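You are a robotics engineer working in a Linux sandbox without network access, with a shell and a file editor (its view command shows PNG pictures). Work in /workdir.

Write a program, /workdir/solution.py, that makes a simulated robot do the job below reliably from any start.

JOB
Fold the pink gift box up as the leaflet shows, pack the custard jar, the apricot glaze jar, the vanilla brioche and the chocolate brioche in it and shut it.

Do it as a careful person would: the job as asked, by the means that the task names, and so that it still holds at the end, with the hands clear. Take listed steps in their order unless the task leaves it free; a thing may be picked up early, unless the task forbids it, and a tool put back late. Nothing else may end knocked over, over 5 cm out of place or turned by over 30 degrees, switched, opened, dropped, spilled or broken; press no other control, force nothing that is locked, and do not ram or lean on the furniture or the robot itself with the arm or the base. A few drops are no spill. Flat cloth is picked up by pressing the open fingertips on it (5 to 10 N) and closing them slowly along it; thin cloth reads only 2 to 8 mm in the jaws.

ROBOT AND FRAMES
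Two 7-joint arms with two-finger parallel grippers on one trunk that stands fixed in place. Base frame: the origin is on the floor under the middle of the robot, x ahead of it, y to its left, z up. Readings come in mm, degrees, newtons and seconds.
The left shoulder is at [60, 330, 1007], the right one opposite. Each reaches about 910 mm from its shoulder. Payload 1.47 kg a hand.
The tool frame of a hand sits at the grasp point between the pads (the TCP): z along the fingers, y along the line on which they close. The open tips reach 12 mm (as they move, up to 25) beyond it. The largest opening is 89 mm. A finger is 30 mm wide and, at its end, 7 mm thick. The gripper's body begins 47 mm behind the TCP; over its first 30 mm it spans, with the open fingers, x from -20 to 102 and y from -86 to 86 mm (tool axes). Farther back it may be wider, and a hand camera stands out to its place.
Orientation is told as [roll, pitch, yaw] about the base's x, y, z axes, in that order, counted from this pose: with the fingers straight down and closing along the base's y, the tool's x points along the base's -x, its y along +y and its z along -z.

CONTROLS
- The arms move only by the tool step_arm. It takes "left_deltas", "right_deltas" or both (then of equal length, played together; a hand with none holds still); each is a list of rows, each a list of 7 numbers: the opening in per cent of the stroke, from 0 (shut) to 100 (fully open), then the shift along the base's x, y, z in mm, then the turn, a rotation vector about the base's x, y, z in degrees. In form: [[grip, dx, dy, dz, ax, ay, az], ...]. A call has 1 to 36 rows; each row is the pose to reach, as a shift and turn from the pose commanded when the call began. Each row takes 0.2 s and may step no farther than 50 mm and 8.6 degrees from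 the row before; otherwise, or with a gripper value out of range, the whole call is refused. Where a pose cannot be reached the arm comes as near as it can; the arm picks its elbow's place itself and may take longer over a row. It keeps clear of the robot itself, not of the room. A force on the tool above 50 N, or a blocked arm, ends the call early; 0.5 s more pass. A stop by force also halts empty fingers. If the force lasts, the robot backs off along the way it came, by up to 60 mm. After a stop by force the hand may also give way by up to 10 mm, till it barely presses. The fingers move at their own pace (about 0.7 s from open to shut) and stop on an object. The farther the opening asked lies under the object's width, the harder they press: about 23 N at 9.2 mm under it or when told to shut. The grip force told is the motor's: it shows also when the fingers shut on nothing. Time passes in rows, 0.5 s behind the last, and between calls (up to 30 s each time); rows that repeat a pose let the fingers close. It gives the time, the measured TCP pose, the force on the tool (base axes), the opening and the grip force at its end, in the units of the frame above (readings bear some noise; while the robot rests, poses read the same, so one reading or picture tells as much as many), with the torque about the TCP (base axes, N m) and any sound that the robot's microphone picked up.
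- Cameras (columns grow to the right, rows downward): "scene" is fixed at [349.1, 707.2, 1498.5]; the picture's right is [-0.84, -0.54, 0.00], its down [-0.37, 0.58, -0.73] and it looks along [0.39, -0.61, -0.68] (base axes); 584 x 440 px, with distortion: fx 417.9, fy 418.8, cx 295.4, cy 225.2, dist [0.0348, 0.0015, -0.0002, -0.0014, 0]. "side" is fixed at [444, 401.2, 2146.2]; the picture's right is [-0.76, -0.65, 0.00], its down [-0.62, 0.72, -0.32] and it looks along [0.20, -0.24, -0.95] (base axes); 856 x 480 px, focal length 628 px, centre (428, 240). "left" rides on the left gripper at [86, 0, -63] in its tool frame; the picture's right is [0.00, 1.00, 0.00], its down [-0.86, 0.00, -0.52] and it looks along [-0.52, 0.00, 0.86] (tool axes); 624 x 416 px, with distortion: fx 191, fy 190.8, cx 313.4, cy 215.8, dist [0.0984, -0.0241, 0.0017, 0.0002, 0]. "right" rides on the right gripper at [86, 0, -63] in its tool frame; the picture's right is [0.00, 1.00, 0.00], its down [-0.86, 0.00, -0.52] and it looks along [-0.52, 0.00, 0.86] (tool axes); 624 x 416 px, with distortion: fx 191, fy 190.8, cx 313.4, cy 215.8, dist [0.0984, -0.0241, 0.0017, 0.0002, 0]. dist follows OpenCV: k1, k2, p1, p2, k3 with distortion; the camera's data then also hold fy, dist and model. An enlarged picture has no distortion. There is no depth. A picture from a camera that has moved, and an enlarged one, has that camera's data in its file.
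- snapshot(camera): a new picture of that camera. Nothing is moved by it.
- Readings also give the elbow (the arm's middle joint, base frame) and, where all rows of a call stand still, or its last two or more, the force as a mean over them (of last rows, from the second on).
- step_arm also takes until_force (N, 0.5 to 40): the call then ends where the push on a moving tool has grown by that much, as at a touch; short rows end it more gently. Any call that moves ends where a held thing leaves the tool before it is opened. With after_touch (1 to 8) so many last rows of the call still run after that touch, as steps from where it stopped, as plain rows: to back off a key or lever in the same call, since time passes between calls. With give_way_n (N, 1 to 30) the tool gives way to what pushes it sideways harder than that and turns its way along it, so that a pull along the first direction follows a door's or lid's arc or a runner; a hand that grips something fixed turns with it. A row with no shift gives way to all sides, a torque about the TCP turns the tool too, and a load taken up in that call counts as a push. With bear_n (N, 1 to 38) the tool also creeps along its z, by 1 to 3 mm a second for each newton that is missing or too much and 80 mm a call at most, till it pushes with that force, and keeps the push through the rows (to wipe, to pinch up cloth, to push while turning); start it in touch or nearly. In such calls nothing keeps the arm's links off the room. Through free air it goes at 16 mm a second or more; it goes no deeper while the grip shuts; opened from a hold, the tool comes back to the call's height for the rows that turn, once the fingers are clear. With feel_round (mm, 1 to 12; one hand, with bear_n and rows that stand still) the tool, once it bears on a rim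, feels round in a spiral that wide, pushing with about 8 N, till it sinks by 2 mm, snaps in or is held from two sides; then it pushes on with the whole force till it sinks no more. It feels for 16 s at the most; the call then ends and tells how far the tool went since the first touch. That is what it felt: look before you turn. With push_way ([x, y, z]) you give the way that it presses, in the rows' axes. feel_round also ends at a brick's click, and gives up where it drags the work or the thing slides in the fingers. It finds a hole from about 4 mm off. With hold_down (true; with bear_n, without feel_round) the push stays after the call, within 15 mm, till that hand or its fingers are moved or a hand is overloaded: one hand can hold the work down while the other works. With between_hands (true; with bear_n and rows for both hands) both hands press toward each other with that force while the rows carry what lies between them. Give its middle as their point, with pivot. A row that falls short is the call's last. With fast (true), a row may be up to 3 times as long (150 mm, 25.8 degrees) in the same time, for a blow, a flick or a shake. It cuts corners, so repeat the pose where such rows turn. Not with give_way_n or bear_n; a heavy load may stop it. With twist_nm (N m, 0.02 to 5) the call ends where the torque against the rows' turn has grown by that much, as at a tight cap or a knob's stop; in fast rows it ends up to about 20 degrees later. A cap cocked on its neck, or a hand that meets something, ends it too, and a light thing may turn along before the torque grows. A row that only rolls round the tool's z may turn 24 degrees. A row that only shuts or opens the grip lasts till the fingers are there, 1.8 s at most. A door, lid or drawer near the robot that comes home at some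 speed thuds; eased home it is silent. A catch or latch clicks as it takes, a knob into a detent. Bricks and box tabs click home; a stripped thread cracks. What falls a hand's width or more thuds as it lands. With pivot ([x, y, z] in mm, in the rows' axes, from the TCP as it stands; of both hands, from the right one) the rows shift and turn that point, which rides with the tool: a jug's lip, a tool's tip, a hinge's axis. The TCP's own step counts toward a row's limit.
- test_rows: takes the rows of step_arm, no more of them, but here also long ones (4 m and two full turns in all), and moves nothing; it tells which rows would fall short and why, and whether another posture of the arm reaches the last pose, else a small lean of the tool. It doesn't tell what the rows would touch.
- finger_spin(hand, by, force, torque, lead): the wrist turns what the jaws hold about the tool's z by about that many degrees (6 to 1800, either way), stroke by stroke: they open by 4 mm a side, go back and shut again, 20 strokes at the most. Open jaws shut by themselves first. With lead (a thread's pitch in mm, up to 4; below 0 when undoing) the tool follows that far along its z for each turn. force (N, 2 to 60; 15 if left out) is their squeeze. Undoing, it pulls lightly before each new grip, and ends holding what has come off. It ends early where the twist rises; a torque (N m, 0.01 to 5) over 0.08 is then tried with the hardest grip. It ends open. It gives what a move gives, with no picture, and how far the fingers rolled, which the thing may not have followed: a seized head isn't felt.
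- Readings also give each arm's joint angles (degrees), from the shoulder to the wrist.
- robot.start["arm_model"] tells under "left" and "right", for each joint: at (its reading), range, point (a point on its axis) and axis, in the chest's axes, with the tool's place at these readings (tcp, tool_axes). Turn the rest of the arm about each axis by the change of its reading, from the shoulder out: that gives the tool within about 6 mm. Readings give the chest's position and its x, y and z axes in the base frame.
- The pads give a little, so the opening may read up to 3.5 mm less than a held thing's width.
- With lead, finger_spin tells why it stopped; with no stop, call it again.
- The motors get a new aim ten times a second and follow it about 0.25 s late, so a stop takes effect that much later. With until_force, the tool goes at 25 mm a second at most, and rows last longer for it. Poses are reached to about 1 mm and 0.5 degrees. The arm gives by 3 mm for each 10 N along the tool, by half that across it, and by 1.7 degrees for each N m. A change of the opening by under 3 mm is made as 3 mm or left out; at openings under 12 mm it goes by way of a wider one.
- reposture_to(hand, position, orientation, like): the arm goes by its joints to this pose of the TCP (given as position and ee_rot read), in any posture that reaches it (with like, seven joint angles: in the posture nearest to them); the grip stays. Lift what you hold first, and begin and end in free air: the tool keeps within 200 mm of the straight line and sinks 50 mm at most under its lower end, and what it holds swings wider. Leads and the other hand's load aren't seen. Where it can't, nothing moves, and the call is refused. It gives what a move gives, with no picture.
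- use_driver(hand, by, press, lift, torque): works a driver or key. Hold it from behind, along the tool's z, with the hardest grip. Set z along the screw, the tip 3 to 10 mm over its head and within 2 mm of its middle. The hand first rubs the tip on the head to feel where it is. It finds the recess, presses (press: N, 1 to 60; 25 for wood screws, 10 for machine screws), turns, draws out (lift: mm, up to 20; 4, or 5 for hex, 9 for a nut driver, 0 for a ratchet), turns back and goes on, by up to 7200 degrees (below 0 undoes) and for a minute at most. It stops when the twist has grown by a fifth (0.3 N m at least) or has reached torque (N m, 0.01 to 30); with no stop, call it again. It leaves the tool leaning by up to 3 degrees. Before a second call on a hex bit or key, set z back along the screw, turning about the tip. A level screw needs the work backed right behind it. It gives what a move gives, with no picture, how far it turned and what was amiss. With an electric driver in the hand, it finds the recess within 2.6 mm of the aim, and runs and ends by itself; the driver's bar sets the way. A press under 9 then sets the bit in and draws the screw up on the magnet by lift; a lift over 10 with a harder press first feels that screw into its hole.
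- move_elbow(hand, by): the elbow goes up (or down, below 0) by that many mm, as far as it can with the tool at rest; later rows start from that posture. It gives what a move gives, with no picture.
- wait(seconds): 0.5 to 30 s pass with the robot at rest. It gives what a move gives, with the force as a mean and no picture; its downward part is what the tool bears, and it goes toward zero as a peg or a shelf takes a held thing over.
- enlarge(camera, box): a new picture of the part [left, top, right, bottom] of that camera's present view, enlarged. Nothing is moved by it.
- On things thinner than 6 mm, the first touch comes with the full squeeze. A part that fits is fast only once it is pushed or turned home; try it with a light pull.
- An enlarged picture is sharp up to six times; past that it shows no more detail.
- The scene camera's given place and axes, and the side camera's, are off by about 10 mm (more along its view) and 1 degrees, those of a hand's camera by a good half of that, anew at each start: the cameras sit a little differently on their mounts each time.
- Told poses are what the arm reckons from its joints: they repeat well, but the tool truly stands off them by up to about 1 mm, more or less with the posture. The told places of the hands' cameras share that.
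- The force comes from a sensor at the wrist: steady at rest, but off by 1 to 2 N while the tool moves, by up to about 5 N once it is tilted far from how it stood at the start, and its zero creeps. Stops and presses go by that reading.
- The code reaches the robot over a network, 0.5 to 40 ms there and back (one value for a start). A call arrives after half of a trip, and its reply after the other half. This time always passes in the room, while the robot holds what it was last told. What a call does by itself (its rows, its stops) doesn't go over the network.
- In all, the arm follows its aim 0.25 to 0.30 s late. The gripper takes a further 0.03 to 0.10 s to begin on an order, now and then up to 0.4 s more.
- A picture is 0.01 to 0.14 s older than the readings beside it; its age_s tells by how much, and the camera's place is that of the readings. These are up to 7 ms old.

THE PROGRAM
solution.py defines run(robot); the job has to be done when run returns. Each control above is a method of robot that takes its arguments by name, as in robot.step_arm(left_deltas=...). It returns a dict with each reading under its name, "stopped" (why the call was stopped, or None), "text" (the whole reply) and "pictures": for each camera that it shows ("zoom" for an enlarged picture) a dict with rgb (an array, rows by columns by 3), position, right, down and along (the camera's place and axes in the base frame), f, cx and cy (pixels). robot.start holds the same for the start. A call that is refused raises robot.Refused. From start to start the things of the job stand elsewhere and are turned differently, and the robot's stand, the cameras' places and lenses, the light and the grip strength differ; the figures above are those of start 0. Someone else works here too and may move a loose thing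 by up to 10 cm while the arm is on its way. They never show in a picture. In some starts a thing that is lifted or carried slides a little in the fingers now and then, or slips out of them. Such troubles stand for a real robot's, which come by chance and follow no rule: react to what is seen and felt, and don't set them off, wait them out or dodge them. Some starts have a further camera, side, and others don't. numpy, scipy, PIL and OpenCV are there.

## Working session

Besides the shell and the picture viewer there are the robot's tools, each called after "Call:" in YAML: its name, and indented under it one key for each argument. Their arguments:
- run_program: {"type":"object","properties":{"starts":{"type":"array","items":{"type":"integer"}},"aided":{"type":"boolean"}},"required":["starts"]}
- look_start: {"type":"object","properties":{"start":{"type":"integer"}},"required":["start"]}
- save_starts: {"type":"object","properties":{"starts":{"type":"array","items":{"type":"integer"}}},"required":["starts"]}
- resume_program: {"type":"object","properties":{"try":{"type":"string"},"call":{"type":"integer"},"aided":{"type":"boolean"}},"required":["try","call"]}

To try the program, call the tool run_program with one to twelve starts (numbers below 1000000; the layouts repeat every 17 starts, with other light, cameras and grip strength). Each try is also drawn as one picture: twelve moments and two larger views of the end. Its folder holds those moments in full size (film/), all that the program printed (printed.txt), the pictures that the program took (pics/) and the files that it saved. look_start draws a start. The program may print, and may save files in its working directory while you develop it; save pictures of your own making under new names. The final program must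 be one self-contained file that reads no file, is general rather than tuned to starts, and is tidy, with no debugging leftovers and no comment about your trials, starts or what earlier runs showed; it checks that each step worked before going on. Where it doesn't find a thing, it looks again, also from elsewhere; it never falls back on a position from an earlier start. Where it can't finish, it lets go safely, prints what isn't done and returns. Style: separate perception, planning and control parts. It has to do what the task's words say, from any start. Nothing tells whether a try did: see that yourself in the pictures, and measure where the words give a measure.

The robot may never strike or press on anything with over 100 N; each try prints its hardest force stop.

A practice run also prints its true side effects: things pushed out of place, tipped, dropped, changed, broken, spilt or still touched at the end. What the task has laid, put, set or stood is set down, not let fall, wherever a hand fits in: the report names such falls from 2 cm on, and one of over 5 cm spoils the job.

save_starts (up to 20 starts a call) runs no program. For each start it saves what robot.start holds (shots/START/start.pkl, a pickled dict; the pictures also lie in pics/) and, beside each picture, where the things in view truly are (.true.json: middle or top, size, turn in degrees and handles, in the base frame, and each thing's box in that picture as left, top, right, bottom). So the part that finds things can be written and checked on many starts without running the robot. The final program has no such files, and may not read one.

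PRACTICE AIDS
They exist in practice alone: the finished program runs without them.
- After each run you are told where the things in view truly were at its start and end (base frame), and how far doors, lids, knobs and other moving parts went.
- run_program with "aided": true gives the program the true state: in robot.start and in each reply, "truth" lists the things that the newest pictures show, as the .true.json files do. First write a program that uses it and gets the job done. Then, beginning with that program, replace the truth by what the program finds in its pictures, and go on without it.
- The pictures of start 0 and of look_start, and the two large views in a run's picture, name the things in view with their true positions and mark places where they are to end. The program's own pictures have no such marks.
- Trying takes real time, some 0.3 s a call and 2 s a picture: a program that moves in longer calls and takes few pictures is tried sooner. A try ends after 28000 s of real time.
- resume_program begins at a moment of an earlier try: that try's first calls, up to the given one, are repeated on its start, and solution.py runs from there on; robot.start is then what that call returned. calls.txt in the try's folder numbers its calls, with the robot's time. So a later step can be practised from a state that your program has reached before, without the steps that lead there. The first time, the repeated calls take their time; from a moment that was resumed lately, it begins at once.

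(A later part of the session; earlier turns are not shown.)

```bash
cd /workdir && cat parts/1_*.py && cat parts/3_things.py
```

```text
"""Fold the pink gift box, pack two jars and two brioches in it and shut it.

Parts: geometry and the model of the box, perception, planning, control, the steps of the job.
Lengths are in mm, angles in degrees, forces in N.  The box's own frame has its origin on the
table under the middle of the bottom panel, u toward the lid, v to the left and z up.
"""
import collections
import contextlib
import functools
import itertools
import re

import cv2
import numpy as np
from scipy.spatial import KDTree
from scipy.spatial.transform import Rotation

# ======================================================================================
# Geometry
# ======================================================================================

LEFT, RIGHT = 1, -1
SIDES = (LEFT, RIGHT)
NAME = {LEFT: "left", RIGHT: "right"}
UP = np.array([0.0, 0.0, 1.0])
TOOL_DOWN = np.diag([-1.0, 1.0, -1.0])


class Trouble(Exception):
    """A step did not come out as it should."""


def cos(deg):
    return np.cos(np.radians(deg))


def sin(deg):
    return np.sin(np.radians(deg))


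def vec(*values):
    return np.array(values, float)


def unit(v):
    v = np.asarray(v, float)
    return v / np.linalg.norm(v)


def wrap(deg):
    return (deg + 180.0) % 360.0 - 180.0


def rot(axis, deg):
    x, y, z = unit(axis)
    k = np.array([[0, -z, y], [z, 0, -x], [-y, x, 0]])
    return np.eye(3) + sin(deg) * k + (1 - cos(deg)) * k @ k


def from_rotvec(deg):
    return Rotation.from_rotvec(np.radians(deg)).as_matrix()


def to_rotvec(matrix):
    return np.degrees(Rotation.from_matrix(matrix).as_rotvec())


def axes(z, x):
    """The right-handed axes with this z, and an x as near as can be to the given one."""
    z, x = unit(z), np.asarray(x, float)
    x = unit(x - z * (x @ z))
    return np.column_stack([x, np.cross(z, x), z])


def lean(azimuth, deg):
    """The direction that points down and by deg toward the azimuth."""
    return vec(cos(azimuth) * sin(deg), sin(azimuth) * sin(deg), -cos(deg))


def sweep(first, last, step):
    return np.linspace(first, last, int(abs(last - first) / step) + 2)


def lookup(table, x):
    """The row of a table, interpolated at x in its first column."""
    columns = np.array(table, float).T
    return [np.interp(x, columns[0], column) for column in columns[1:]]


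def tip_length(opening):
    """How far the fingertips reach beyond the TCP."""
    return 55 * np.cos(np.arcsin((opening / 2 - 9) / 55)) - 29.9


class Pose:
    """Place, axes and opening of a hand."""

    def __init__(self, p, R, w):
        self.p, self.R, self.w = np.array(p, float), np.array(R, float), float(w)

    def shifted(self, d):
        return Pose(self.p + np.asarray(d, float), self.R, self.w)

    def opened(self, w):
        return Pose(self.p, self.R, w)

    def turned(self, axis, deg, about):
        turn = rot(axis, deg)
        return Pose(about + turn @ (self.p - about), turn @ self.R, self.w)

    def backed(self, distance):
        return self.shifted(-distance * self.R[:, 2])


class Frame:
    """An upright frame on the table."""

    def __init__(self, x, y, z, yaw):
        self.o, self.yaw, self.R = vec(x, y, z), yaw, rot(UP, yaw)

    def point(self, p):
        return np.asarray(p, float) @ self.R.T + self.o

    def local(self, p):
        return (np.asarray(p, float) - self.o) @ self.R

    def pose(self, q):
        return Pose(self.point(q.p), self.R @ q.R, q.w)

    def local_pose(self, q):
        return Pose(self.local(q.p), self.R.T @ q.R, q.w)


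# ======================================================================================
# The box: panels of the flat blank and how they hinge
# ======================================================================================

CARD = 3.0
MID = CARD / 2


def rectangle(u0, u1, v0, v1):
    return [(u0, v0), (u1, v0), (u1, v1), (u0, v1)]


def mirrored(outline, ku, kv):
    return [(ku * u, kv * v) for u, v in outline]


def blank_panels():
    """name: (parent, point on the hinge, direction away from it, outline), parents first."""
    ear = [(66, 100), (66, 154), (70, 158.5), (116, 158.5), (129.5, 134), (132, 100)]
    wing = [(136.5, 92), (138, 100), (143, 112), (152, 124), (168, 139), (189, 152.5), (229, 152.5), (251, 92)]
    tuck = [(258, 87), (300, 87), (311, 84), (319, 76), (322, 65)]
    inner = [(-60.5, 181.5), (60.5, 181.5), (58, 250), (-58, 250)]
    panels = {
        "bottom": (None, None, None, rectangle(-64, 64, -103, 103)),
        "front": ("bottom", (-64, 0), (-1, 0), rectangle(-134, -64, -100, 100)),
        "back": ("bottom", (64, 0), (1, 0), rectangle(64, 134, -100, 100)),
        "lid": ("back", (134, 0), (1, 0), rectangle(134, 258, -92, 92)),
        "tuck": ("lid", (258, 0), (1, 0), tuck + mirrored(tuck[::-1], 1, -1)),
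    }
    for s in SIDES:
        out = (0, s)
        panels["front ear", s] = ("front", (0, 100 * s), out, mirrored(ear, -1, s))
        panels["back ear", s] = ("back", (0, 100 * s), out, mirrored(ear, 1, s))
        panels["wing", s] = ("lid", (0, 92 * s), out, mirrored(wing, 1, s))
        panels["outer", s] = ("bottom", (0, 103 * s), out, mirrored(rectangle(-64.5, 64.5, 103, 174.5), 1, s))
        panels["top", s] = (("outer", s), (0, 174.5 * s), out, mirrored(rectangle(-61, 61, 174.5, 181.5), 1, s))
        panels["inner", s] = (("top", s), (0, 181.5 * s), out, mirrored(inner, 1, s))
    return panels


PANELS = blank_panels()


def panel_frames(folds):
    """Rotation and shift of each panel from the flat blank, for these fold angles."""
    frames = {}
    for name, (parent, hinge, away, _) in PANELS.items():
        if parent is None:
            frames[name] = (np.eye(3), np.zeros(3))
        elif not folds.get(name):
            frames[name] = frames[parent]
        else:
            turn, pivot = rot((away[1], -away[0], 0), folds[name]), vec(*hinge, MID)
            R, t = frames[parent]
            frames[name] = (R @ turn, R @ (pivot - turn @ pivot) + t)
    return frames


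class Box:
    """What is known of the box: its place ("x", "y", "z", "yaw") and each panel's fold angle."""

    def __init__(self, values):
        self.values = dict(values)

    def __getitem__(self, key):
        return self.values.get(key, 0.0)

    def but(self, changes):
        return Box({**self.values, **changes})

    def at(self, frame):
        return self.but({"x": frame.o[0], "y": frame.o[1], "yaw": frame.yaw})

    @property
    def frame(self):
        return Frame(self["x"], self["y"], self["z"], self["yaw"])

    def frames(self):
        """Rotation and shift of each panel from the flat blank into the base frame."""
        f = self.frame
        return {name: (f.R @ R, f.point(t)) for name, (R, t) in panel_frames(self.values).items()}

    def corners(self):
        return np.vstack([np.array([(u, v, MID) for u, v in PANELS[name][3]]) @ R.T + t
                          for name, (R, t) in self.frames().items()])


# ======================================================================================
# Perception: the table's edge and the board
# ======================================================================================

BOARD_SIDE, BOARD_HEIGHT = 180.0, 12.0


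def find_table_edge(views, box):
    """A frame on the table's front edge, its x across the table, where the grey top gives way to the floor."""
    xs, ys = np.arange(box["x"] - 400, box["x"] + 40), np.arange(box["y"] - 520, box["y"] + 440, 8.0)
    spots = []
    for view in views:
        warmth, seen = view.from_above(view.warmth, xs, ys, box["z"])
        seen &= view.from_above(view.pink, xs, ys, box["z"])[0] < PINK / 2
        warmth = cv2.blur(warmth, (1, 5))
        floor, top = warmth[:-24], warmth[24:]
        clear = cv2.erode(seen.astype(np.uint8), np.ones((33, 1)))[12:-12] > 0
        half = (floor + top) / 2
        passes = (warmth[12:-12] > half) & (warmth[13:-11] <= half)
        overlooked = (xs[12:-12] < view.p[0] - 5)[:, None]
        i, j = np.nonzero(clear & passes & overlooked & (floor - top > 0.03) & (floor < 0.16))
        spots += [(xs[a + 12] + 0.5, ys[b] - box["y"]) for a, b in zip(i, j)]
    if len(spots) < 20:
        return None
    x, y = np.array(spots).T
    trials = [(slope, np.histogram(x - slope * y, np.arange(xs[0] - 200, xs[-1] + 200, 2.0)))
              for slope in np.linspace(-0.3, 0.3, 121)]
    slope, (counts, bins) = max(trials, key=lambda t: np.convolve(t[1][0], [1, 2, 1], "same").max())
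    near = abs(x - slope * y - bins[np.convolve(counts, [1, 2, 1], "same").argmax()] - 1) < 4
    if near.sum() < 20:
        return None
    slope, offset = np.polyfit(y[near], x[near], 1)
    return Frame(offset - slope * box["y"], 0, box["z"], -np.degrees(np.arctan(slope)))


def find_board(views, table):
    """The corners of the wooden board, or None.  Steep views count most: in them its load hides least."""
    cell, around, z = 3.0, 50, table.o[2] + BOARD_HEIGHT
    xs, ys = np.arange(table.o[0] - 100, 1100, cell), np.arange(-800, 800, cell)
    votes, weights, best = 0, 1e-3, (0.9, None)
    for view in views:
        warmth, seen = view.from_above(view.warmth - np.median(view.warmth[view.pink < PINK]), xs, ys, z)
        wood = (warmth > 0.12) & ((warmth > 0.25) | (view.from_above(view.pink, xs, ys, z)[0] < PINK))
        weight = seen / (1 + ((xs[:, None] - view.p[0]) ** 2 + (ys - view.p[1]) ** 2) / (view.p[2] - z) ** 2) ** 2
        votes, weights = votes + weight * (2 * wood - 1), weights + weight
    for yaw in range(0, 90, 3):
        corners = np.array(rectangle(-1, 1, -1, 1)) @ rot(UP, yaw)[:2, :2].T * BOARD_SIDE / 2
        inside = np.zeros((2 * around + 1,) * 2, np.float32)
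        cv2.fillPoly(inside, [np.round(corners[:, ::-1] / cell + around).astype(np.int32)], 1)
        outside = cv2.dilate(inside, np.ones((13, 13))) - inside
        match = cv2.matchTemplate((votes / weights).astype(np.float32), inside / inside.sum() - outside / outside.sum(),
                                  cv2.TM_CCORR)
        _, score, _, (j, i) = cv2.minMaxLoc(match)
        if score > best[0]:
            best = (score, corners + (xs[i + around], ys[j + around]))
    return best[1]


def board_gap(board, points):
    """How far each point lies outside the board, seen from above."""
    outline = board.astype(np.float32)
    return np.array([-cv2.pointPolygonTest(outline, (float(p[0]), float(p[1])), True) for p in points])


# ======================================================================================
# Perception: the things to pack, standing, lying or upside down
# ======================================================================================

ITEM_HEIGHT = 44.0

# A tone tells how much redder, yellower and lighter than the grey table a level face looks.
WHITE, BROWN, CHOCOLATE = (0.03, 0.05, 0.5), (0.27, 0.13, -0.45), (0.29, 0.15, -0.68)
CUSTARD, VANILLA, GOLD = (0.13, 0.56, 0.42), (0.17, 0.72, 0.46), (0.23, 0.7, 0.18)
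CRUST, APRICOT = (0.38, 0.63, 0.06), (0.53, 0.5, 0.03)
TONE_SPREAD = vec(0.09, 0.2, 0.38)
TURNED_FROM_LIGHT, IN_THE_BOX = vec(0.02, 0, -0.55), vec(0.04, 0, -0.3)
RING = np.array([(cos(a), sin(a)) for a in range(0, 360, 15)])


class Item:
    """A thing to pack, round about its axis.

    Its profile runs from its foot to its top, as (radius, height, tone up to there).  It is taken with the fingers
    leaning by tilt and told to close to squeeze.  When it lies on its side, its axis leans by lying.
    """

    def __init__(self, name, slot, profile, squeeze, tilt, lying):
        self.name, self.slot, self.squeeze, self.tilt, self.lying = name, slot, squeeze, tilt, lying
        self.width, samples = 2 * max(corner[0] for corner in profile), []
        for (r0, z0, _), (r1, z1, tone) in zip([(0, 0, None)] + profile, profile):
            count = max(1, round(np.hypot(r1 - r0, z1 - z0) / 5))
            for t in (np.arange(count) + 0.5) / count:
                r, z, (out, up) = r0 + t * (r1 - r0), z0 + t * (z1 - z0), unit([z1 - z0, r0 - r1])
                samples += [((r * cos(a), r * sin(a), z - ITEM_HEIGHT / 2), (out * cos(a), out * sin(a), up), tone)
                            for a in np.linspace(0, 360, int(r * 1.2) + 1, endpoint=False)]
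        self.points, self.normals, self.tones = np.array(samples).transpose(1, 0, 2)
        self.parts = (self.tones[:, None] == np.unique(self.tones, axis=0)).all(axis=2)

    def surface(self, axis):
        """Points about its middle and their normals, when its axis points this way."""
        R = axes(axis, (1, 0, 0) if abs(axis[2]) > 0.9 else UP)
        return self.points @ R.T, self.normals @ R.T


def jar(name, v, filling, lid):
    profile = [(21, 0, filling), (22.5, 3, filling), (22, 34, filling), (21, 44, lid), (0, 44, lid)]
    return Item(name, (33, v), profile, squeeze=30, tilt=40, lying=90)


def brioche(name, v, case, topping):
    profile = [(19, 0, case), (24.5, 22, case), (27, 27, CRUST), (23, 35, CRUST), (12, 40, CRUST),
               (10, 44, topping), (0, 44, topping)]
    return Item(name, (-22, v), profile, squeeze=45, tilt=25, lying=72)


ITEMS = [jar("custard jar", 40, CUSTARD, WHITE), jar("apricot glaze jar", -40, APRICOT, GOLD),
         brioche("vanilla brioche", 40, WHITE, VANILLA), brioche("chocolate brioche", -40, BROWN, CHOCOLATE)]


class Found:
    """An item where it is: its middle, and its axis from foot to top."""

    def __init__(self, item, middle, axis):
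        self.item, self.middle, self.axis, self.upright = item, middle, axis, axis[2] > 0.9
        self.waist = middle + axis * (5 if axis[2] > -0.9 else -2)


def tones(view):
    log = np.log(view.smooth + 4)
    tone = np.stack([log[..., 0] - log[..., 1], log[..., 1] - log[..., 2], log[..., 1]], axis=-1)
    grey = (abs(tone[..., 0]) < 0.12) & (abs(tone[..., 1]) < 0.2) & (view.hidden < 0.1) & (view.light > 100)
    return tone - (np.median(tone[grey], axis=0) if grey.any() else 0)


def likeness(tone, other):
    return np.exp(-(((tone - other) / TONE_SPREAD) ** 2).sum(axis=-1))


class ItemFinder:
    """Finds the items in some views, by the tones that their shapes would show."""

    def __init__(self, views, box, board):
        self.views, self.frame, self.board = [(view, tones(view)) for view in views], box.frame, board

    def in_box(self, point):
        return (abs(self.frame.local(point)[:2]) < (60, 95)).all()

    def ground(self, point):
        """The height of what is under the point, and the shade there."""
        if self.in_box(point):
            return self.frame.o[2] + CARD, IN_THE_BOX
        return self.frame.o[2] + BOARD_HEIGHT * (board_gap(self.board, [point])[0] < 0), np.zeros(3)

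    def blobs(self, near, reach):
        """Points about which something of an item's size and tone shows."""
        cell, z, votes, counts = 3.0, self.frame.o[2] + 38, 0, 1e-3
        xs, ys = (np.arange(c - reach - 42, c + reach + 43, cell) for c in near[:2])
        shades = np.unique(np.vstack([item.tones for item in ITEMS]), axis=0) + (self.ground(vec(*near[:2], z))[1] + (0, 0, -0.1))
        for view, tone in self.views:
            laid, seen = view.from_above(tone, xs, ys, z)
            votes, counts = votes + seen * likeness(laid[:, :, None], shades).max(axis=2), counts + seen
        radius = cell * np.hypot(*np.mgrid[-14:15, -14:15])
        inside, outside = radius < 22, (radius > 33) & (radius < 42)
        shape = inside / inside.sum() - 0.7 * outside / outside.sum()
        score = cv2.matchTemplate((votes / counts).astype(np.float32), shape.astype(np.float32), cv2.TM_CCORR)
        peaks = np.argwhere((score > 0.2) & (score == cv2.dilate(score, np.ones((15, 15)))))
        return [vec(xs[i + 14], ys[j + 14], z) for i, j in sorted(peaks, key=lambda peak: -score[tuple(peak)])[:10]]

    def match(self, item, axis, near, reach, step):
        """(score, Found) for the place within reach of near where the item, its axis that way, fits best.

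        Each of its parts has to show its tone, and more so than a ring around the item does.
        """
        (points, normals), (ground, shade) = item.surface(axis), self.ground(near)
        offsets = np.arange(-reach, reach + 0.1, step)
        middles = np.array([(near[0] + a, near[1] + b, ground - points[:, 2].min()) for a in offsets for b in offsets])
        expected, contrast, area = item.tones + shade + np.outer(1 - normals[:, 2], TURNED_FROM_LIGHT), 0, 1e-6
        for view, tone in self.views:
            eye = axes(view.p - near, (1, 0, 0))
            face = normals @ eye[:, 2] > 0.25
            shares = item.parts[face] * (normals[face] @ eye[:, 2:])
            shares /= shares.sum()
            around = RING @ eye[:, :2].T
            spots = middles[:, None] + np.vstack([points[face], around * ((points @ around.T).max(axis=0) + 6)[:, None]])
            shown, seen = sample(tone, np.clip(view.project(spots), -9, 9999)), view.shows(spots)
            inside, ring = slice(None, -len(RING)), slice(-len(RING), None)
            usual = shares.T @ expected[face] / (shares.sum(axis=0)[:, None] + 1e-6)
            outside = (seen[:, ring, None] * likeness(shown[:, ring, None], usual)).sum(axis=1)
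            outside /= np.maximum(seen[:, ring].sum(axis=1), 1)[:, None]
            contrast += (seen[:, inside] * likeness(shown[:, inside], expected[face])) @ shares - outside * (seen[:, inside] @ shares)
            area += seen[:, inside] @ shares
        total = area.sum(axis=1)
        score = np.exp((area * np.log(np.maximum(contrast / area, 0.08))).sum(axis=1) / total) * np.minimum(total / 0.8, 1)
        return score.max(), Found(item, middles[score.argmax()], axis)

    def fit(self, item, near):
        """(score, Found) for the best attitude and place of the item about near."""
        attitudes = [UP, -UP] + [lean(heading, 180 - item.lying) for heading in range(0, 360, 20)]
        rough = sorted((self.match(item, axis, near, 15, 5) for axis in attitudes), key=lambda fit: -fit[0])[:3]
        return max((self.match(item, rot(UP, turn) @ found.axis, found.middle, 4, 2)
                    for _, found in rough for turn in (0, -7, 7)), key=lambda fit: fit[0])

    def find(self, near, reach):
        """{item: Found} within reach of near.  Each place goes to the item that fits it best."""
        fits = [max((self.fit(item, blob) for item in ITEMS), key=lambda fit: fit[0]) for blob in self.blobs(near, reach)]
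        seen = {}
        for score, found in sorted(fits, key=lambda fit: -fit[0]):
            if score > 0.36 and all(np.linalg.norm(found.middle - other.middle) > 36 for other in seen.values()):
                found.score = score
                seen.setdefault(found.item, found)
        return seen
```

```bash
cd /workdir && cat parts/2_perception.py && sed -n 1,330p parts/4_planning.py
```

```text
# ======================================================================================
# Perception: pictures
# ======================================================================================

PINK = 0.055


def sample(image, pixels):
    """The image's values at these (column, row) places, of any shape."""
    flat = np.asarray(pixels, np.float32).reshape(-1, 2)
    padded = np.pad(flat, ((0, -len(flat) % 256), (0, 0))).reshape(-1, 256, 2)
    values = cv2.remap(image, padded, None, cv2.INTER_LINEAR, borderMode=cv2.BORDER_REPLICATE)
    return values.reshape(-1, *image.shape[2:])[:len(flat)].reshape(pixels.shape[:-1] + image.shape[2:])


class View:
    """One picture with its camera.  A mount is the camera's shift and turn off its told place."""

    def __init__(self, camera, picture, mount=np.zeros(6)):
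        self.camera = camera
        self.rgb = np.asarray(picture["rgb"], np.float32)
        self.size = vec(self.rgb.shape[1], self.rgb.shape[0])
        self.told_p = np.array(picture["position"], float)
        self.told_R = axes(picture["along"], picture["right"])
        self.focal = vec(picture["f"], picture.get("fy") or picture["f"])
        self.centre = vec(picture["cx"], picture["cy"])
        self.dist = np.array(picture.get("dist") if picture.get("dist") is not None else np.zeros(5), float)
        self.set_mount(mount)
        self.smooth = cv2.GaussianBlur(self.rgb, (0, 0), 0.8)
        self.light = self.smooth.sum(axis=2)
        magenta = self.smooth[..., 0] + self.smooth[..., 2] - 2 * self.smooth[..., 1]
        ratio = magenta / (self.light + 30)
        plain = ratio[(ratio < PINK) & (self.light > 150)]
        self.magenta = magenta - np.float32(np.median(plain) if plain.size else 0) * self.light
        self.pink = self.magenta / (self.light + 30)
        self.warmth = (self.smooth[..., 0] - self.smooth[..., 2]) / (self.light + 30)
        self.hidden = np.zeros(self.light.shape, np.float32)
        self.coarse = None
        if camera in NAME.values():
            self.hide_own_fingers()

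    def set_mount(self, mount):
        self.p = self.told_p + self.told_R @ mount[:3]
        self.R = self.told_R @ from_rotvec(mount[3:])

    def depth(self, points):
        return (points - self.p) @ self.R[:, 2]

    def project(self, points):
        c = (np.asarray(points, float) - self.p) @ self.R
        n = c[..., :2] / np.maximum(c[..., 2:], 1.0)
        x, y, r2 = n[..., 0], n[..., 1], np.minimum((n ** 2).sum(axis=-1), 4.0)
        k1, k2, p1, p2, k3 = self.dist
        tangential = np.stack([2 * p1 * x * y + p2 * (r2 + 2 * x * x), p1 * (r2 + 2 * y * y) + 2 * p2 * x * y], -1)
        return (n * (1 + r2 * (k1 + r2 * (k2 + r2 * k3)))[..., None] + tangential) * self.focal + self.centre

    def shows(self, points, margin=3):
        """Which points lie in the picture and are not hidden by the robot."""
        px = self.project(points)
        inside = (px > margin).all(axis=-1) & (px < self.size - 1 - margin).all(axis=-1)
        return inside & (self.depth(points) > 25) & (sample(self.hidden, np.clip(px, -9, 9999)) < 0.1)

    def hide_own_fingers(self):
        dark = cv2.morphologyEx((self.smooth.max(axis=2) < 62).astype(np.uint8), cv2.MORPH_OPEN, np.ones((5, 5)))
        dark[:int(0.55 * self.size[1])] = 0
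        patches = cv2.connectedComponents(dark)[1]
        dark[~np.isin(patches, patches[int(0.9 * self.size[1]):])] = 0
        self.hidden[cv2.dilate(dark, np.ones((9, 9))) > 0] = 1
        self.hidden[int(0.93 * self.size[1]):] = 1

    def hide_balls(self, balls):
        """Leave out what lies behind these (x, y, z, radius) balls."""
        for ball in balls:
            away = np.linalg.norm(ball[:3] - self.p)
            if away > ball[3] and self.depth(ball[:3]) > 0.25 * away:
                ring = axes(ball[:3] - self.p, self.R[:, 0] + 0.3 * self.R[:, 1])
                turn = np.arange(0, 360, 30)
                rim = ball[:3] + ball[3] * (np.outer(cos(turn), ring[:, 0]) + np.outer(sin(turn), ring[:, 1]))
                cv2.fillPoly(self.hidden, [np.clip(self.project(rim), -3000, 3000).astype(np.int32)], 1)

    def coarse_masks(self):
        """At half size: which pixels are not hidden, and which are pink."""
        if self.coarse is None:
            size = tuple(int(x * 0.5) for x in self.size)
            hidden, pink = (cv2.resize(x, size, interpolation=cv2.INTER_AREA) for x in (self.hidden, self.pink))
            self.coarse = (hidden < 0.1, (pink > PINK) & (cv2.resize(self.warmth, size) < 0.2))
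        return self.coarse

    def from_above(self, image, xs, ys, z):
        """The image laid on a level plane, and which of its cells the picture shows."""
        grid = np.stack(np.broadcast_arrays(xs[:, None], ys[None, :], z), axis=-1).astype(float)
        return sample(image, np.clip(self.project(grid), -9, 9999)), self.shows(grid)


# ======================================================================================
# Perception: the box, by its pink outline
# ======================================================================================

def outline_samples(step=7.0):
    """For each panel: points along its outline, their outward normals, and which lie on a hinge."""
    samples = {}
    for name, (_, hinge, away, outline) in PANELS.items():
        corners, points, normals = np.array(outline, float), [], []
        for a, b in zip(corners, np.roll(corners, -1, axis=0)):
            count = max(1, int(round(np.linalg.norm(b - a) / step)))
            normal = unit([b[1] - a[1], a[0] - b[0]])
            points += [a + (b - a) * (i + 0.5) / count for i in range(count)]
            normals += [normal * np.sign(normal @ (a - corners.mean(axis=0)))] * count
        points = np.array(points)
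        hinges = [panel[1:3] for other, panel in PANELS.items() if panel[0] and name in (other, panel[0])]
        hinged = np.any([abs((points - h) @ d) < 0.1 for h, d in hinges], axis=0)
        samples[name] = (points, np.array(normals), hinged)
    return samples


SAMPLES = outline_samples()
SAMPLE_PANEL = np.concatenate([[i] * len(s[0]) for i, s in enumerate(SAMPLES.values())])
SAMPLE_AT, SAMPLE_OUT, SAMPLE_HINGED = (np.concatenate([s[k] for s in SAMPLES.values()]) for k in range(3))


def outline_points(frames, eye):
    """The outline samples in the base frame, on the faces turned to the eye, and their directions."""
    R = np.array([f[0] for f in frames.values()])[SAMPLE_PANEL]
    t = np.array([f[1] for f in frames.values()])[SAMPLE_PANEL]
    middle = np.einsum("nij,nj->ni", R[:, :, :2], SAMPLE_AT) + MID * R[:, :, 2] + t
    out = np.einsum("nij,nj->ni", R[:, :, :2], SAMPLE_OUT)
    along = np.cross(R[:, :, 2], out)
    face = R[:, :, 2] * np.sign(((eye - middle) * R[:, :, 2]).sum(axis=1))[:, None]
    grazing = np.cross(along, eye - middle)
    grazing *= (np.sign((grazing * out).sum(axis=1)) / np.linalg.norm(grazing, axis=1))[:, None]
    return middle + MID * np.where(SAMPLE_HINGED[:, None], grazing, face), along, out


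def silhouette(view, box, scale=1.0):
    """The pixels that the box would cover."""
    mask = np.zeros((int(view.size[1] * scale), int(view.size[0] * scale)), np.uint8)
    points = outline_points(box.frames(), view.p)[0]
    pixels = np.clip((view.project(points) + 0.5) * scale - 0.5, -3000, 3000)
    ahead = view.depth(points) > 15
    for i in range(len(PANELS)):
        own = (SAMPLE_PANEL == i) & ahead
        if own.sum() > 2:
            cv2.fillPoly(mask, [np.round(pixels[own] * 8).astype(np.int32)], 1, shift=3)
    return mask


def find_edges(view, box, reach):
    """Look, within reach mm of the box's outline, for where the pink ends.

    Gives the samples expected to show, their normals in the picture, and the edges (nan: none).
    """
    points, along, out = outline_points(box.frames(), view.p)
    pixels = view.project(points)
    normal = (view.project(points + along) - pixels) @ np.array([[0.0, 1.0], [-1.0, 0.0]])
    length = np.linalg.norm(normal, axis=1) + 1e-9
    outward = ((view.project(points + out) - pixels) * normal).sum(axis=1) / length
    normal *= (np.sign(outward) / length)[:, None]
    pixel = view.depth(points) / view.focal[0]
    cover, spots = silhouette(view, box).astype(np.float32), np.clip(pixels, -9, 9999)
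    free = sum(sample(cover, spots + k * normal) for k in (2.5, 5.0)) < 0.1
    solid = sample(cover, spots - 4.0 * normal) > 0.9
    afar = np.linalg.norm(points - view.p, axis=1) > 130
    index = np.flatnonzero(free & solid & afar & view.shows(points, 6) & (abs(outward) * pixel > 0.12))
    if not len(index):
        return index, np.zeros((0, 2)), np.zeros((0, 2))
    pixels, normal, span = pixels[index], normal[index], np.clip(reach / pixel[index], 2.5, 40)
    steps = np.arange(-np.ceil(span.max()) - 3, np.ceil(span.max()) + 4)
    line = pixels[:, None] + steps[None, :, None] * normal[:, None]
    magenta, pink, hidden = (sample(image, line) for image in (view.magenta, view.pink, view.hidden))
    drop = magenta[:, :-2] - magenta[:, 2:]
    before, fall, after = drop[:, 1:-3], drop[:, 2:-2], drop[:, 3:-1]
    edge = ((fall >= before) & (fall > after) & (fall > 0.25 * magenta[:, :-6]) & (pink[:, :-6] > PINK)
            & (pink[:, 6:] < PINK) & (hidden[:, 6:] < 0.1) & (abs(steps[3:-3]) <= span[:, None]))
    best, rows = np.where(edge, abs(steps[3:-3]), 999).argmin(axis=1), np.arange(len(index))
    a, b, c = before[rows, best], fall[rows, best], after[rows, best]
    offset = steps[3:-3][best] + 0.5 * (c - a) / np.maximum(2 * b - a - c, 1e-6)
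    return index, normal, pixels + normal * np.where(edge[rows, best], offset, np.nan)[:, None]


def fit_box(views, box, doubt, mounts=None, reaches=(25, 18, 12, 8, 5, 4, 3, 3)):
    """Fit the values named in doubt (with how far each may be off) to the pink outline.

    With mounts, those of the views' cameras are fitted too, in place.
    """
    keys = list(doubt)
    cameras = sorted({view.camera for view in views}) if mounts is not None else []
    spread = np.r_[[doubt[k] for k in keys], [x for c in cameras for x in MOUNT_DOUBT[c]]]
    prior = np.r_[[box[k] for k in keys], np.zeros(6 * len(cameras))]
    x = np.r_[prior[:len(keys)], [m for c in cameras for m in mounts[c]]]

    def unpack(values):
        for i, camera in enumerate(cameras):
            mounts[camera] = values[len(keys) + 6 * i:][:6].copy()
        for view in views if cameras else []:
            view.set_mount(mounts[view.camera])
        return box.but(dict(zip(keys, values)))

    def misses(values, matches):
        frames = unpack(values).frames()
        return np.concatenate([
            ((view.project(outline_points(frames, view.p)[0][index]) - edges) * normal).sum(axis=1)
            for view, (index, normal, edges) in zip(views, matches)])

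    for reach in reaches:
        matches = [find_edges(view, unpack(x), reach) for view in views]
        matches = [tuple(part[np.isfinite(m[2][:, 0])] for part in m) for m in matches]
        miss = misses(x, matches)
        if len(miss) < 12:
            break
        slope = np.column_stack([(misses(x + 0.05 * e, matches) - miss) / 0.05 for e in np.eye(len(x))])
        step = np.zeros(len(x))
        for _ in range(4):
            weight = 1 / (1 + ((miss + slope @ step) / (reach / 4)) ** 2) / (reach / 3) ** 2
            step = -np.linalg.solve(slope.T @ (weight[:, None] * slope) + np.diag(spread ** -2.0),
                                    slope.T @ (weight * miss) + (x - prior) / spread ** 2)
        x = x + step
    return unpack(x)


MOUNT_DOUBT = {"left": [5] * 3 + [0.6] * 3, "right": [5] * 3 + [0.6] * 3, "scene": [15] * 3 + [1.2] * 3}


def agreement(views, box, panels=None, within=3.0):
    """The share of the outline (of these panels) that is found where it is expected, and its count."""
    wanted = [i for i, name in enumerate(PANELS) if panels is None or name in panels]
    found = []
    for view in views:
        index, _, edges = find_edges(view, box, within)
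        found += list(np.isfinite(edges[np.isin(SAMPLE_PANEL[index], wanted), 0]))
    return (np.mean(found) if found else 0.0), len(found)


def mismatch(views, box):
    """The share of the box's pixels in which the pictures and the model differ about pink."""
    wrong = area = 0
    for view in views:
        model, (seen, pink) = silhouette(view, box, 0.5) > 0, view.coarse_masks()
        wrong += np.count_nonzero(seen & (pink != model))
        area += np.count_nonzero(seen & (pink | model))
    return wrong / max(area, 1)


def search_box(views, box, doubt):
    """Step the values named in doubt, from far steps to near ones, while the pictures fit better."""
    def cost(trial):
        return mismatch(views, trial) + 2e-4 * sum(((trial[k] - box[k]) / doubt[k]) ** 2 for k in doubt)

    best, least = box, cost(box)
    for share in (2.0, 1.0, 0.5, 0.25):
        for _ in range(6):
            before = best
            for key, way in itertools.product(doubt, (1, -1)):
                trial = best.but({key: best[key] + way * share * doubt[key]})
                if cost(trial) < least:
                    best, least = trial, cost(trial)
            if best is before:
                break
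    return best


def refit_box(views, box, doubt):
    """The box near where it is expected or, if it does not show there, wherever it has got to."""
    fitted = fit_box(views, search_box(views, box, doubt), doubt)
    if agreement(views, fitted)[0] < 0.75:
        wide = {**doubt, "x": 40, "y": 40, "yaw": 15}
        other = fit_box(views, search_box(views, search_box(views, box, wide), wide), wide)
        if agreement(views, other)[0] > agreement(views, fitted)[0]:
            return other
    return fitted


def search_flat_blank(views, heights):
    """Where the flat blank lies, at its best match over all places, turns and these heights."""
    cell, best = 6.0, (-np.inf, None)
    xs, ys, around = np.arange(-150, 1350, cell), np.arange(-800, 1100, cell), int(350 / cell)
    shapes = {}
    for yaw in range(-180, 180, 4):
        shape = np.zeros((2 * around + 1,) * 2, np.uint8)
        for panel in PANELS.values():
            corners = np.array(panel[3]) @ rot(UP, yaw)[:2, :2].T / cell + around
            cv2.fillPoly(shape, [np.round(corners[:, ::-1]).astype(np.int32)], 1)
        shapes[yaw] = (2.0 * shape - cv2.dilate(shape, np.ones((9, 9)))).astype(np.float32)
    for z in heights:
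        laid = [view.from_above(view.pink, xs, ys, z + CARD) for view in views]
        votes = sum(np.where(pink > PINK, 1.0, -1.0) * seen for pink, seen in laid).astype(np.float32)
        for yaw, shape in shapes.items():
            _, score, _, (j, i) = cv2.minMaxLoc(cv2.matchTemplate(votes, shape, cv2.TM_CCORR))
            if score > best[0]:
                best = (score, Box({"x": xs[i + around], "y": ys[j + around], "z": z, "yaw": yaw}))
    return best[1]


# ======================================================================================
< truncated lines 296-305 >
... += [(0, k * (half + 4), tip - 10, 14), (0, k * (half + 6), tip - 32, 17),
                  (0, k * (half + 19), tip - 56, 19), (0, k * 30, -68, 24), (0, k * 21, -105, 33)]
    balls = np.array(balls, float)
    return np.column_stack([balls[:, :3] @ pose.R.T + pose.p, balls[:, 3]])


def hand(tip, z, x, opening=0.0):
    """The pose that has the middle between the fingertips at tip."""
    R = axes(z, x)
    return Pose(np.asarray(tip, float) - R[:, 2] * tip_length(opening), R, opening)


def nearest_spot(points, direction):
    """Of a fingertip's corners, where it first meets a surface when moved along direction."""
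    ahead = points @ direction
    weight = np.exp((ahead - ahead.max()) / 3)
    spot = weight @ points / weight.sum()
    return spot + direction * (ahead.max() - spot @ direction)


SHUT_TIPS = np.array([(kx * x, ky * y, z) for x, y, z in ((12, 6, 0), (16, 6, -4), (8, 11, -5))
                      for kx in (1, -1) for ky in (1, -1)], float)


def against(point, direction, z, x):
    """The pose in which the shut fingertips touch a surface at point, pushing along direction."""
    return hand(np.asarray(point, float) - nearest_spot(SHUT_TIPS @ axes(z, x).T, unit(direction)), z, x)


def from_side(s, tilt, ahead=0.0):
    """Tool z and x for leaning in from side s and a little toward the lid, the camera toward the lid."""
    z = lean(-s * (90 - ahead), tilt)
    return z, s * np.cross(UP, z)


def camera_ahead(azimuth, distance, height=280, tilt=40):
    """A hand that looks at the box along azimuth, leaning that way with its camera on top."""
    way = vec(cos(azimuth), sin(azimuth), 0)
    return Pose(height * UP - distance * way, axes(lean(azimuth, tilt), way), 80)


def camera_behind(azimuth, distance, height=290, tilt=8):
    """A hand that looks at the box along azimuth, past its own open fingers."""
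    way = vec(cos(azimuth), sin(azimuth), 0)
    return Pose(height * UP - distance * way, axes(lean(azimuth, tilt), -way), 88)


def camera_beside(azimuth, distance, spin):
    """A hand that has the box to one side in its picture."""
    pose = camera_ahead(azimuth, distance, 270, 28)
    return pose.turned(pose.R[:, 2], spin, pose.p)


LOOK = {LEFT: camera_behind(-60, 140), RIGHT: camera_ahead(55, 170)}
SURVEY = [{LEFT: camera_ahead(-60, 180), RIGHT: camera_beside(55, 150, 85)},
          {LEFT: camera_beside(-70, 150, -85), RIGHT: camera_beside(55, 190, -85)},
          {LEFT: camera_behind(-60, 160), RIGHT: camera_ahead(55, 190)}]


def drag_pose(s, frame, z):
    """In the base frame: shut fingertips on the flat side panel of a blank that lies at frame.

    Near its own shoulder the left arm is stiffer, so it presses less deep there, and leans outward.
    """
    tip = frame.point((5, 205 if s == LEFT else -130, z))
    tilt, stiffer = lookup([(380, -15, 2.5), (560, 15, 0)], tip[0]) if s == LEFT else (30, 0)
    azimuth = 0 if s == LEFT else 45
    return against(tip + stiffer * UP, -UP, lean(azimuth, tilt), (cos(azimuth), sin(azimuth), 0))


def probe_pose(z):
    return hand((0, 40, z), -UP, (1, 0, 0))


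def seesaw_pose(edge, angle, above=0.0):
    """Shut fingertips on the front panel where it overhangs the table's edge (at u = edge)."""
    lever = edge + 116
    tip = (edge - lever * cos(angle) - CARD * sin(angle) - 6, -35, CARD * cos(angle) - lever * sin(angle) + above)
    return hand(tip, -UP, (0, 1, 0))


def hold_from_front(z):
    """Shut fingertips on the bottom, low enough for the lid to swing over them."""
    return hand((-28, -5, z + 4.7), lean(25, 52), (-sin(25), cos(25), 0))


def hold_from_left(u, z):
    return against((u, 88, z), -UP, lean(-80, 48), (1, 0, 0))


# angle of the back wall, elevation and azimuth of the hand, v and radius of its fingertips
BACK_PUSH = [(20, 22, -8, 112, 135), (40, 22, 0, 116, 133), (60, 22, 10, 120, 133), (90, 30, 18, 120, 135),
             (105, 50, 38, 116, 135), (118, 70, 60, 85, 110), (128, 82, 80, 65, 62), (140, 90, 80, 60, 58)]


def back_push(angle, swing=0.0):
    """Fingertips under the left wing at first, the wrist swung toward the robot, and on the back wall at last."""
    elevation, azimuth, v, radius = lookup(BACK_PUSH, angle)
    azimuth -= swing * np.interp(angle, [70, 105], [1, 0])
    along, normal = vec(cos(angle), 0, sin(angle)), vec(-sin(angle), 0, cos(angle))
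    back = vec(cos(elevation) * sin(azimuth), cos(elevation) * cos(azimuth), sin(elevation))
    return against(vec(64, v, MID) + along * radius - normal * MID, normal, -back, (0, -1, 1))


def front_push(angle):
    """Fingertips under the front panel, steep and from the right to keep the wrist off the robot's own stand."""
    along, normal = vec(-cos(angle), 0, sin(angle)), vec(sin(angle), 0, cos(angle))
    tilt, azimuth, radius = lookup([(0, 44, 50, 60), (60, 44, 55, 56), (100, 36, 55, 55)], angle)
    z = lean(azimuth, tilt)
    return against(vec(-64, 25, MID) + along * radius - normal * MID, normal, z, np.cross(z, (0, 1, 0)))


def front_pinch(s, angle, opening=0.0, height=38):
    """The jaws of hand s round the front wall, which stands at angle, the camera to the left."""
    up = vec(-cos(angle), 0, sin(angle))
    return hand(vec(-64, 45 * s, MID) + up * height, -up * cos(35) - (0, s * sin(35), 0), (0, 1, 0)).opened(opening)


def ear_push(s, end, wall, angle):
    """Fingertips behind the ear on side s of the back (end 1) or front (-1) wall, which rests at wall.

    The back wall, which no hand holds, gives way up to about upright while its ear is pushed toward the front.
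    """
    ahead = 15
    if end > 0:
        wall, ahead = lookup([(-5, wall, 0), (15, 91, 0), (45, 91, 7), (85, 91, 7), (110, 86, 2), (140, wall, 0)], angle)
    inward, side = vec(-end * sin(wall), 0, cos(wall)), vec(0, s, 0)
    along, normal = side * cos(angle) + inward * sin(angle), inward * cos(angle) - side * sin(angle)
    hinge = vec(end * (64 + 32 * cos(wall)), 100 * s, MID + 32 * sin(wall))
    return against(hinge + 42 * along - MID * normal, normal, *from_side(s, 59, ahead))


def ear_press(u, z, opening, roll=0.0):
    """Open jaws that reach in from the left, the narrow side of a finger on the top of each ear."""
    R = axes(lean(-90, 87), UP + vec(sin(roll), 0, 0))
    return hand(vec(u, 102, z) + R @ (16, 0, 16), R[:, 2], R[:, 0], opening)


def squaring_path(back, front):
    """One finger draws the flatter wall up to the other, then both draw their walls a little too far."""
    flatter, way = min(back, front, 81), 1 if back < front else -1
    reach, height = 64 + 66 * cos(flatter) - 29 * sin(flatter), MID + 66 * sin(flatter) + 29 * cos(flatter)
    first = [ear_press(way * (reach - 44) * t, 69.5 + (height - 71.5) * t, 88, 3 * way) for t in np.linspace(1, 0, 4)]
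    return first + [ear_press(0, 67.5 - 6 * t, 88 - 31 * t) for t in np.linspace(0, 1, 8)]


def wall_pinch(u, z, opening=0.0):
    """The left hand's jaws round the finished left wall."""
    return hand((u, 99.5, z), lean(0, 8), (-1, 0, 0)).opened(opening)


def ears_pinch(z, opening=0.0):
    """The right hand's jaws round both right ears, leaning far enough to leave room for the left hand."""
    return hand((14, -100, z), lean(0, 48), (1, 0, 0)).opened(opening)


FINGER_END = np.array([(k * x, y, z) for x, y, z in ((12, 0, -1), (16, 0, -4), (12, -6, 0), (16, -6, -4), (8, -11, -5))
                       for k in (1, -1)], float)


def flap_pose(s, point, normal, tilt, opening, forward):
    """The inner fingertip on the side flap at point (outward of its hinge, height); normal faces the finger.

    To keep its camera off the lid the right hand leans forward.  The left one works nearer the front instead,
    as its wrist would meet the other arm.
    """
    u, forward = (-27, 13) if s == LEFT else (-5, forward)
    back = vec(-sin(forward), s * cos(forward) * sin(tilt), cos(forward) * cos(tilt))
    across, R = vec(0, s * cos(tilt), -sin(tilt)), axes(-back, (1, 0, 0))
    spot = nearest_spot(FINGER_END @ np.array([R[:, 0], across, R[:, 2]]), -vec(0, s * normal[0], normal[1]))
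    tip = vec(u, s * (103 + point[0]), point[1]) - spot * (0, 1, 1) + across * opening / 2
    return hand(tip, -back, (1, 0, 0), opening)


def flap_lift(s, angle):
    """The flap also bends at its upper creases, so the fingertips move toward its hinge as it rises."""
    radius, tilt, forward = lookup([(38, 118, 53, 15), (55, 104, 58, 25), (75, 94, 62, 35), (90, 94, 62, 35)], angle)
    normal = vec(sin(angle), -cos(angle))
    return flap_pose(s, radius * vec(cos(angle), sin(angle)) + MID * normal + (0, MID), normal, tilt, 0, forward)


# angle of the inner wall, tilt and opening of the hand, radius of the inner fingertip and its lift
FLAP_ROLL = [(0, 62, 0, 45, 0), (15, 62, 35, 45, 0), (30, 60, 58, 45, 0), (60, 42, 60, 45, 0), (90, 20, 55, 45, 0),
             (120, 0, 50, 47, 0), (145, -12, 43, 49, 0), (160, -12, 32.5, 51, 0), (170, -12, 25, 51, 3),
             (180, -12, 17, 51, 6)]


def flap_roll(s, angle):
    """One finger rolls the inner wall over the ears while the other keeps the outer wall upright."""
    tilt, opening, radius, lift = lookup(FLAP_ROLL, angle)
    normal = vec(cos(angle), sin(angle))
    point = vec(-7 * sin(angle / 2) - radius * sin(angle), 73 + 7 * cos(angle / 2) + radius * cos(angle) + lift)
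    return flap_pose(s, point + MID * normal, normal, tilt, opening, np.interp(angle, [110, 160], [35, 28]))


def flap_rock(s, angle):
    """The jaws shut on the rolled wall.  Rocked outward they lift its tabs over the bottom, inward into the slots."""
    return flap_roll(s, 180).opened(0).turned((s, 0, 0), angle, vec(0, 104.5 * s, 73)).shifted(-angle / 2 * UP)


def seat_pose(s, z):
    return against((0, 97.5 * s, z), -UP, lean(0, 35), (1, 0, 0))


def grasp_pose(point, azimuth, tilt, opening):
    """The pads on either side of point, the fingers leaning by tilt toward the azimuth."""
    R = axes(lean(azimuth, tilt), (cos(azimuth), sin(azimuth), 0))
    return Pose(np.asarray(point, float) - R[:, 2] * (tip_length(50) - 10), R, opening)


def lid_frame(panel, lid, angle=0.0):
    """Rotation and shift of the lid, or of a flap of it folded by angle, on the finished box."""
    return panel_frames({"back": 89.5, panel: angle, "lid": lid})[panel]


def panel_pinch(frame, spot, back, camera, opening):
    R, t = frame
    return hand(R @ vec(*spot, MID) + t, -R @ vec(*back, 0), R @ vec(*camera, 0)).opened(opening)


def tuck_pinch(lid, angle, opening=0.0):
    """The right hand's jaws round the tuck flap's right corner."""
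    return panel_pinch(lid_frame("tuck", lid, angle), (294, -58), (cos(50), -sin(50)), (-sin(50), -cos(50)), opening)


def wing_turn(box, angle, opening=0.0):
    """The left hand's jaws round the left wing of the unfinished box."""
    frame = panel_frames({**box.values, ("wing", LEFT): angle})["wing", LEFT]
    return panel_pinch(frame, (212, 132), (sin(74), cos(74)), (-cos(74), sin(74)), opening)


def wing_pinch(s, lid, angle, opening=0.0):
    return panel_pinch(lid_frame(("wing", s), lid, angle), (212, 134 * s), (sin(58), s * cos(58)),
                       (cos(58), -s * sin(58)), opening)


PAD_END = np.array([(k * x, y, z) for x, y, z in ((12, 0, -1), (16, 0, -4), (12, 6, 0), (16, 6, -4))
                    for k in (1, -1)], float)


def lid_corner(s, lid, opening=50, gap=0.0, out=0.0):
    """One finger gap behind the lid, the other on the wing, which it folds in as out goes to nought."""
    R, t = lid_frame("lid", lid)
    follow = lid_frame("lid", -8 + 0.4 * (lid + 8))[0]
    tool = axes(-follow @ vec(cos(25), s * sin(25), 0), follow @ vec(-sin(25), s * cos(25), -1))
    pad = (PAD_END + (0, opening / 2, 0)) * (1, -np.sign(tool[1, 1] * s), 1) @ tool.T
    spot = R @ vec(134 + np.interp(lid, [0, 55], [104, 84]), s * (56.5 + out), -gap) + t
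    return hand(spot - pad[np.argmax(pad @ R[:, 2])], tool[:, 2], tool[:, 0], opening)


def tuck_push(lid, angle, radius):
    R, t = lid_frame("tuck", lid, angle)
    z = lean(40, 58)
    return against(R @ vec(258 + radius, -30, 0) + t, R[:, 2], z, np.cross(z, (0, 1, 0)))


def lid_lean(lid):
    """The right hand's shut fingertips on the inside of the open lid."""
    R, t = lid_frame("lid", lid)
    z = lean(25, 65)
    return against(R @ vec(234, -30, CARD) + t, -R[:, 2], z, np.cross(z, UP))


LID_HINGE = vec(64.6, 0, 71.5)


def lid_spot(lid, radius):
    return LID_HINGE + radius * vec(-sin(lid), 0, cos(lid))


def lid_press(lid):
    """The left hand's shut fingertips on the outside of the lid."""
    normal = vec(cos(lid), 0, sin(lid))
    return against(lid_spot(lid, 104) + (0, 12, 0) + MID * normal, -normal, *from_side(LEFT, 30, -10))


def lid_follower(pose):
    """For fingertips that bear on the half-shut lid in this pose: the lid's angle, and their pose at any other."""
    u, _, z = pose.p - lid_press(50).p + lid_spot(50, 104) - LID_HINGE
    lid, radius = np.degrees(np.arctan2(-u, z)), np.hypot(u, z)
    return lid, lambda angle: pose.shifted(lid_spot(angle, radius) - lid_spot(lid, radius))


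# ======================================================================================
# Planning: where to work, and in which posture of the arm
# ======================================================================================

def clear_of_board(board, box, poses=(), margin=12):
    """Whether the box's low parts, and hands in these poses, keep off the board and the things on it."""
    top = box["z"] + BOARD_HEIGHT + ITEM_HEIGHT + 8
    points = outline_points(box.frames(), box.frame.o + 1000 * UP)[0]
    balls = np.vstack([np.column_stack([points[::2], np.full(len(points[::2]), margin)])]
                      + [hand_balls(box.frame.pose(q)) - (0, 0, 0, 8) for q in poses])
    balls = balls[balls[:, 2] - balls[:, 3] < top]
    return (board_gap(board, balls) > balls[:, 3]).all()


def working_spot(table, board, box, inward, ahead=(0, 0), poses=(), margin=12):
    """A place square to the table's edge, as near the right arm as the board allows.

    It lies inward of the edge and at least this far ahead of the robot (in the middle, on the left).
    """
    for y in np.arange(120, 450, 5.0):
        x = max(inward, np.interp(y, [130, 340], ahead) - table.o[0])
        spot = Frame(*table.point((x, y, 0)), table.yaw)
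        if all(clear_of_board(board, box.at(Frame(*(spot.o + (0, more, 0)), spot.yaw)), poses, margin)
               for more in (0, 40, 80)):
            return spot
    raise Trouble("there is no room beside the board")


def slide_path(board, box, goal):
    """Frames along which the box can slide to goal without meeting the board."""
    start, end = (vec(f.o[0], f.o[1], f.yaw) for f in (box.frame, goal))
    end[2] = start[2] + wrap(end[2] - start[2])
    for detour in (0, 30, 60, 90, 130):
        places = [start + t * (end - start) + (0, detour * np.sin(np.pi * t) ** 0.5, 0) for t in np.linspace(0.1, 1, 10)]
        path = [Frame(x, y, box["z"], yaw) for x, y, yaw in places]
```

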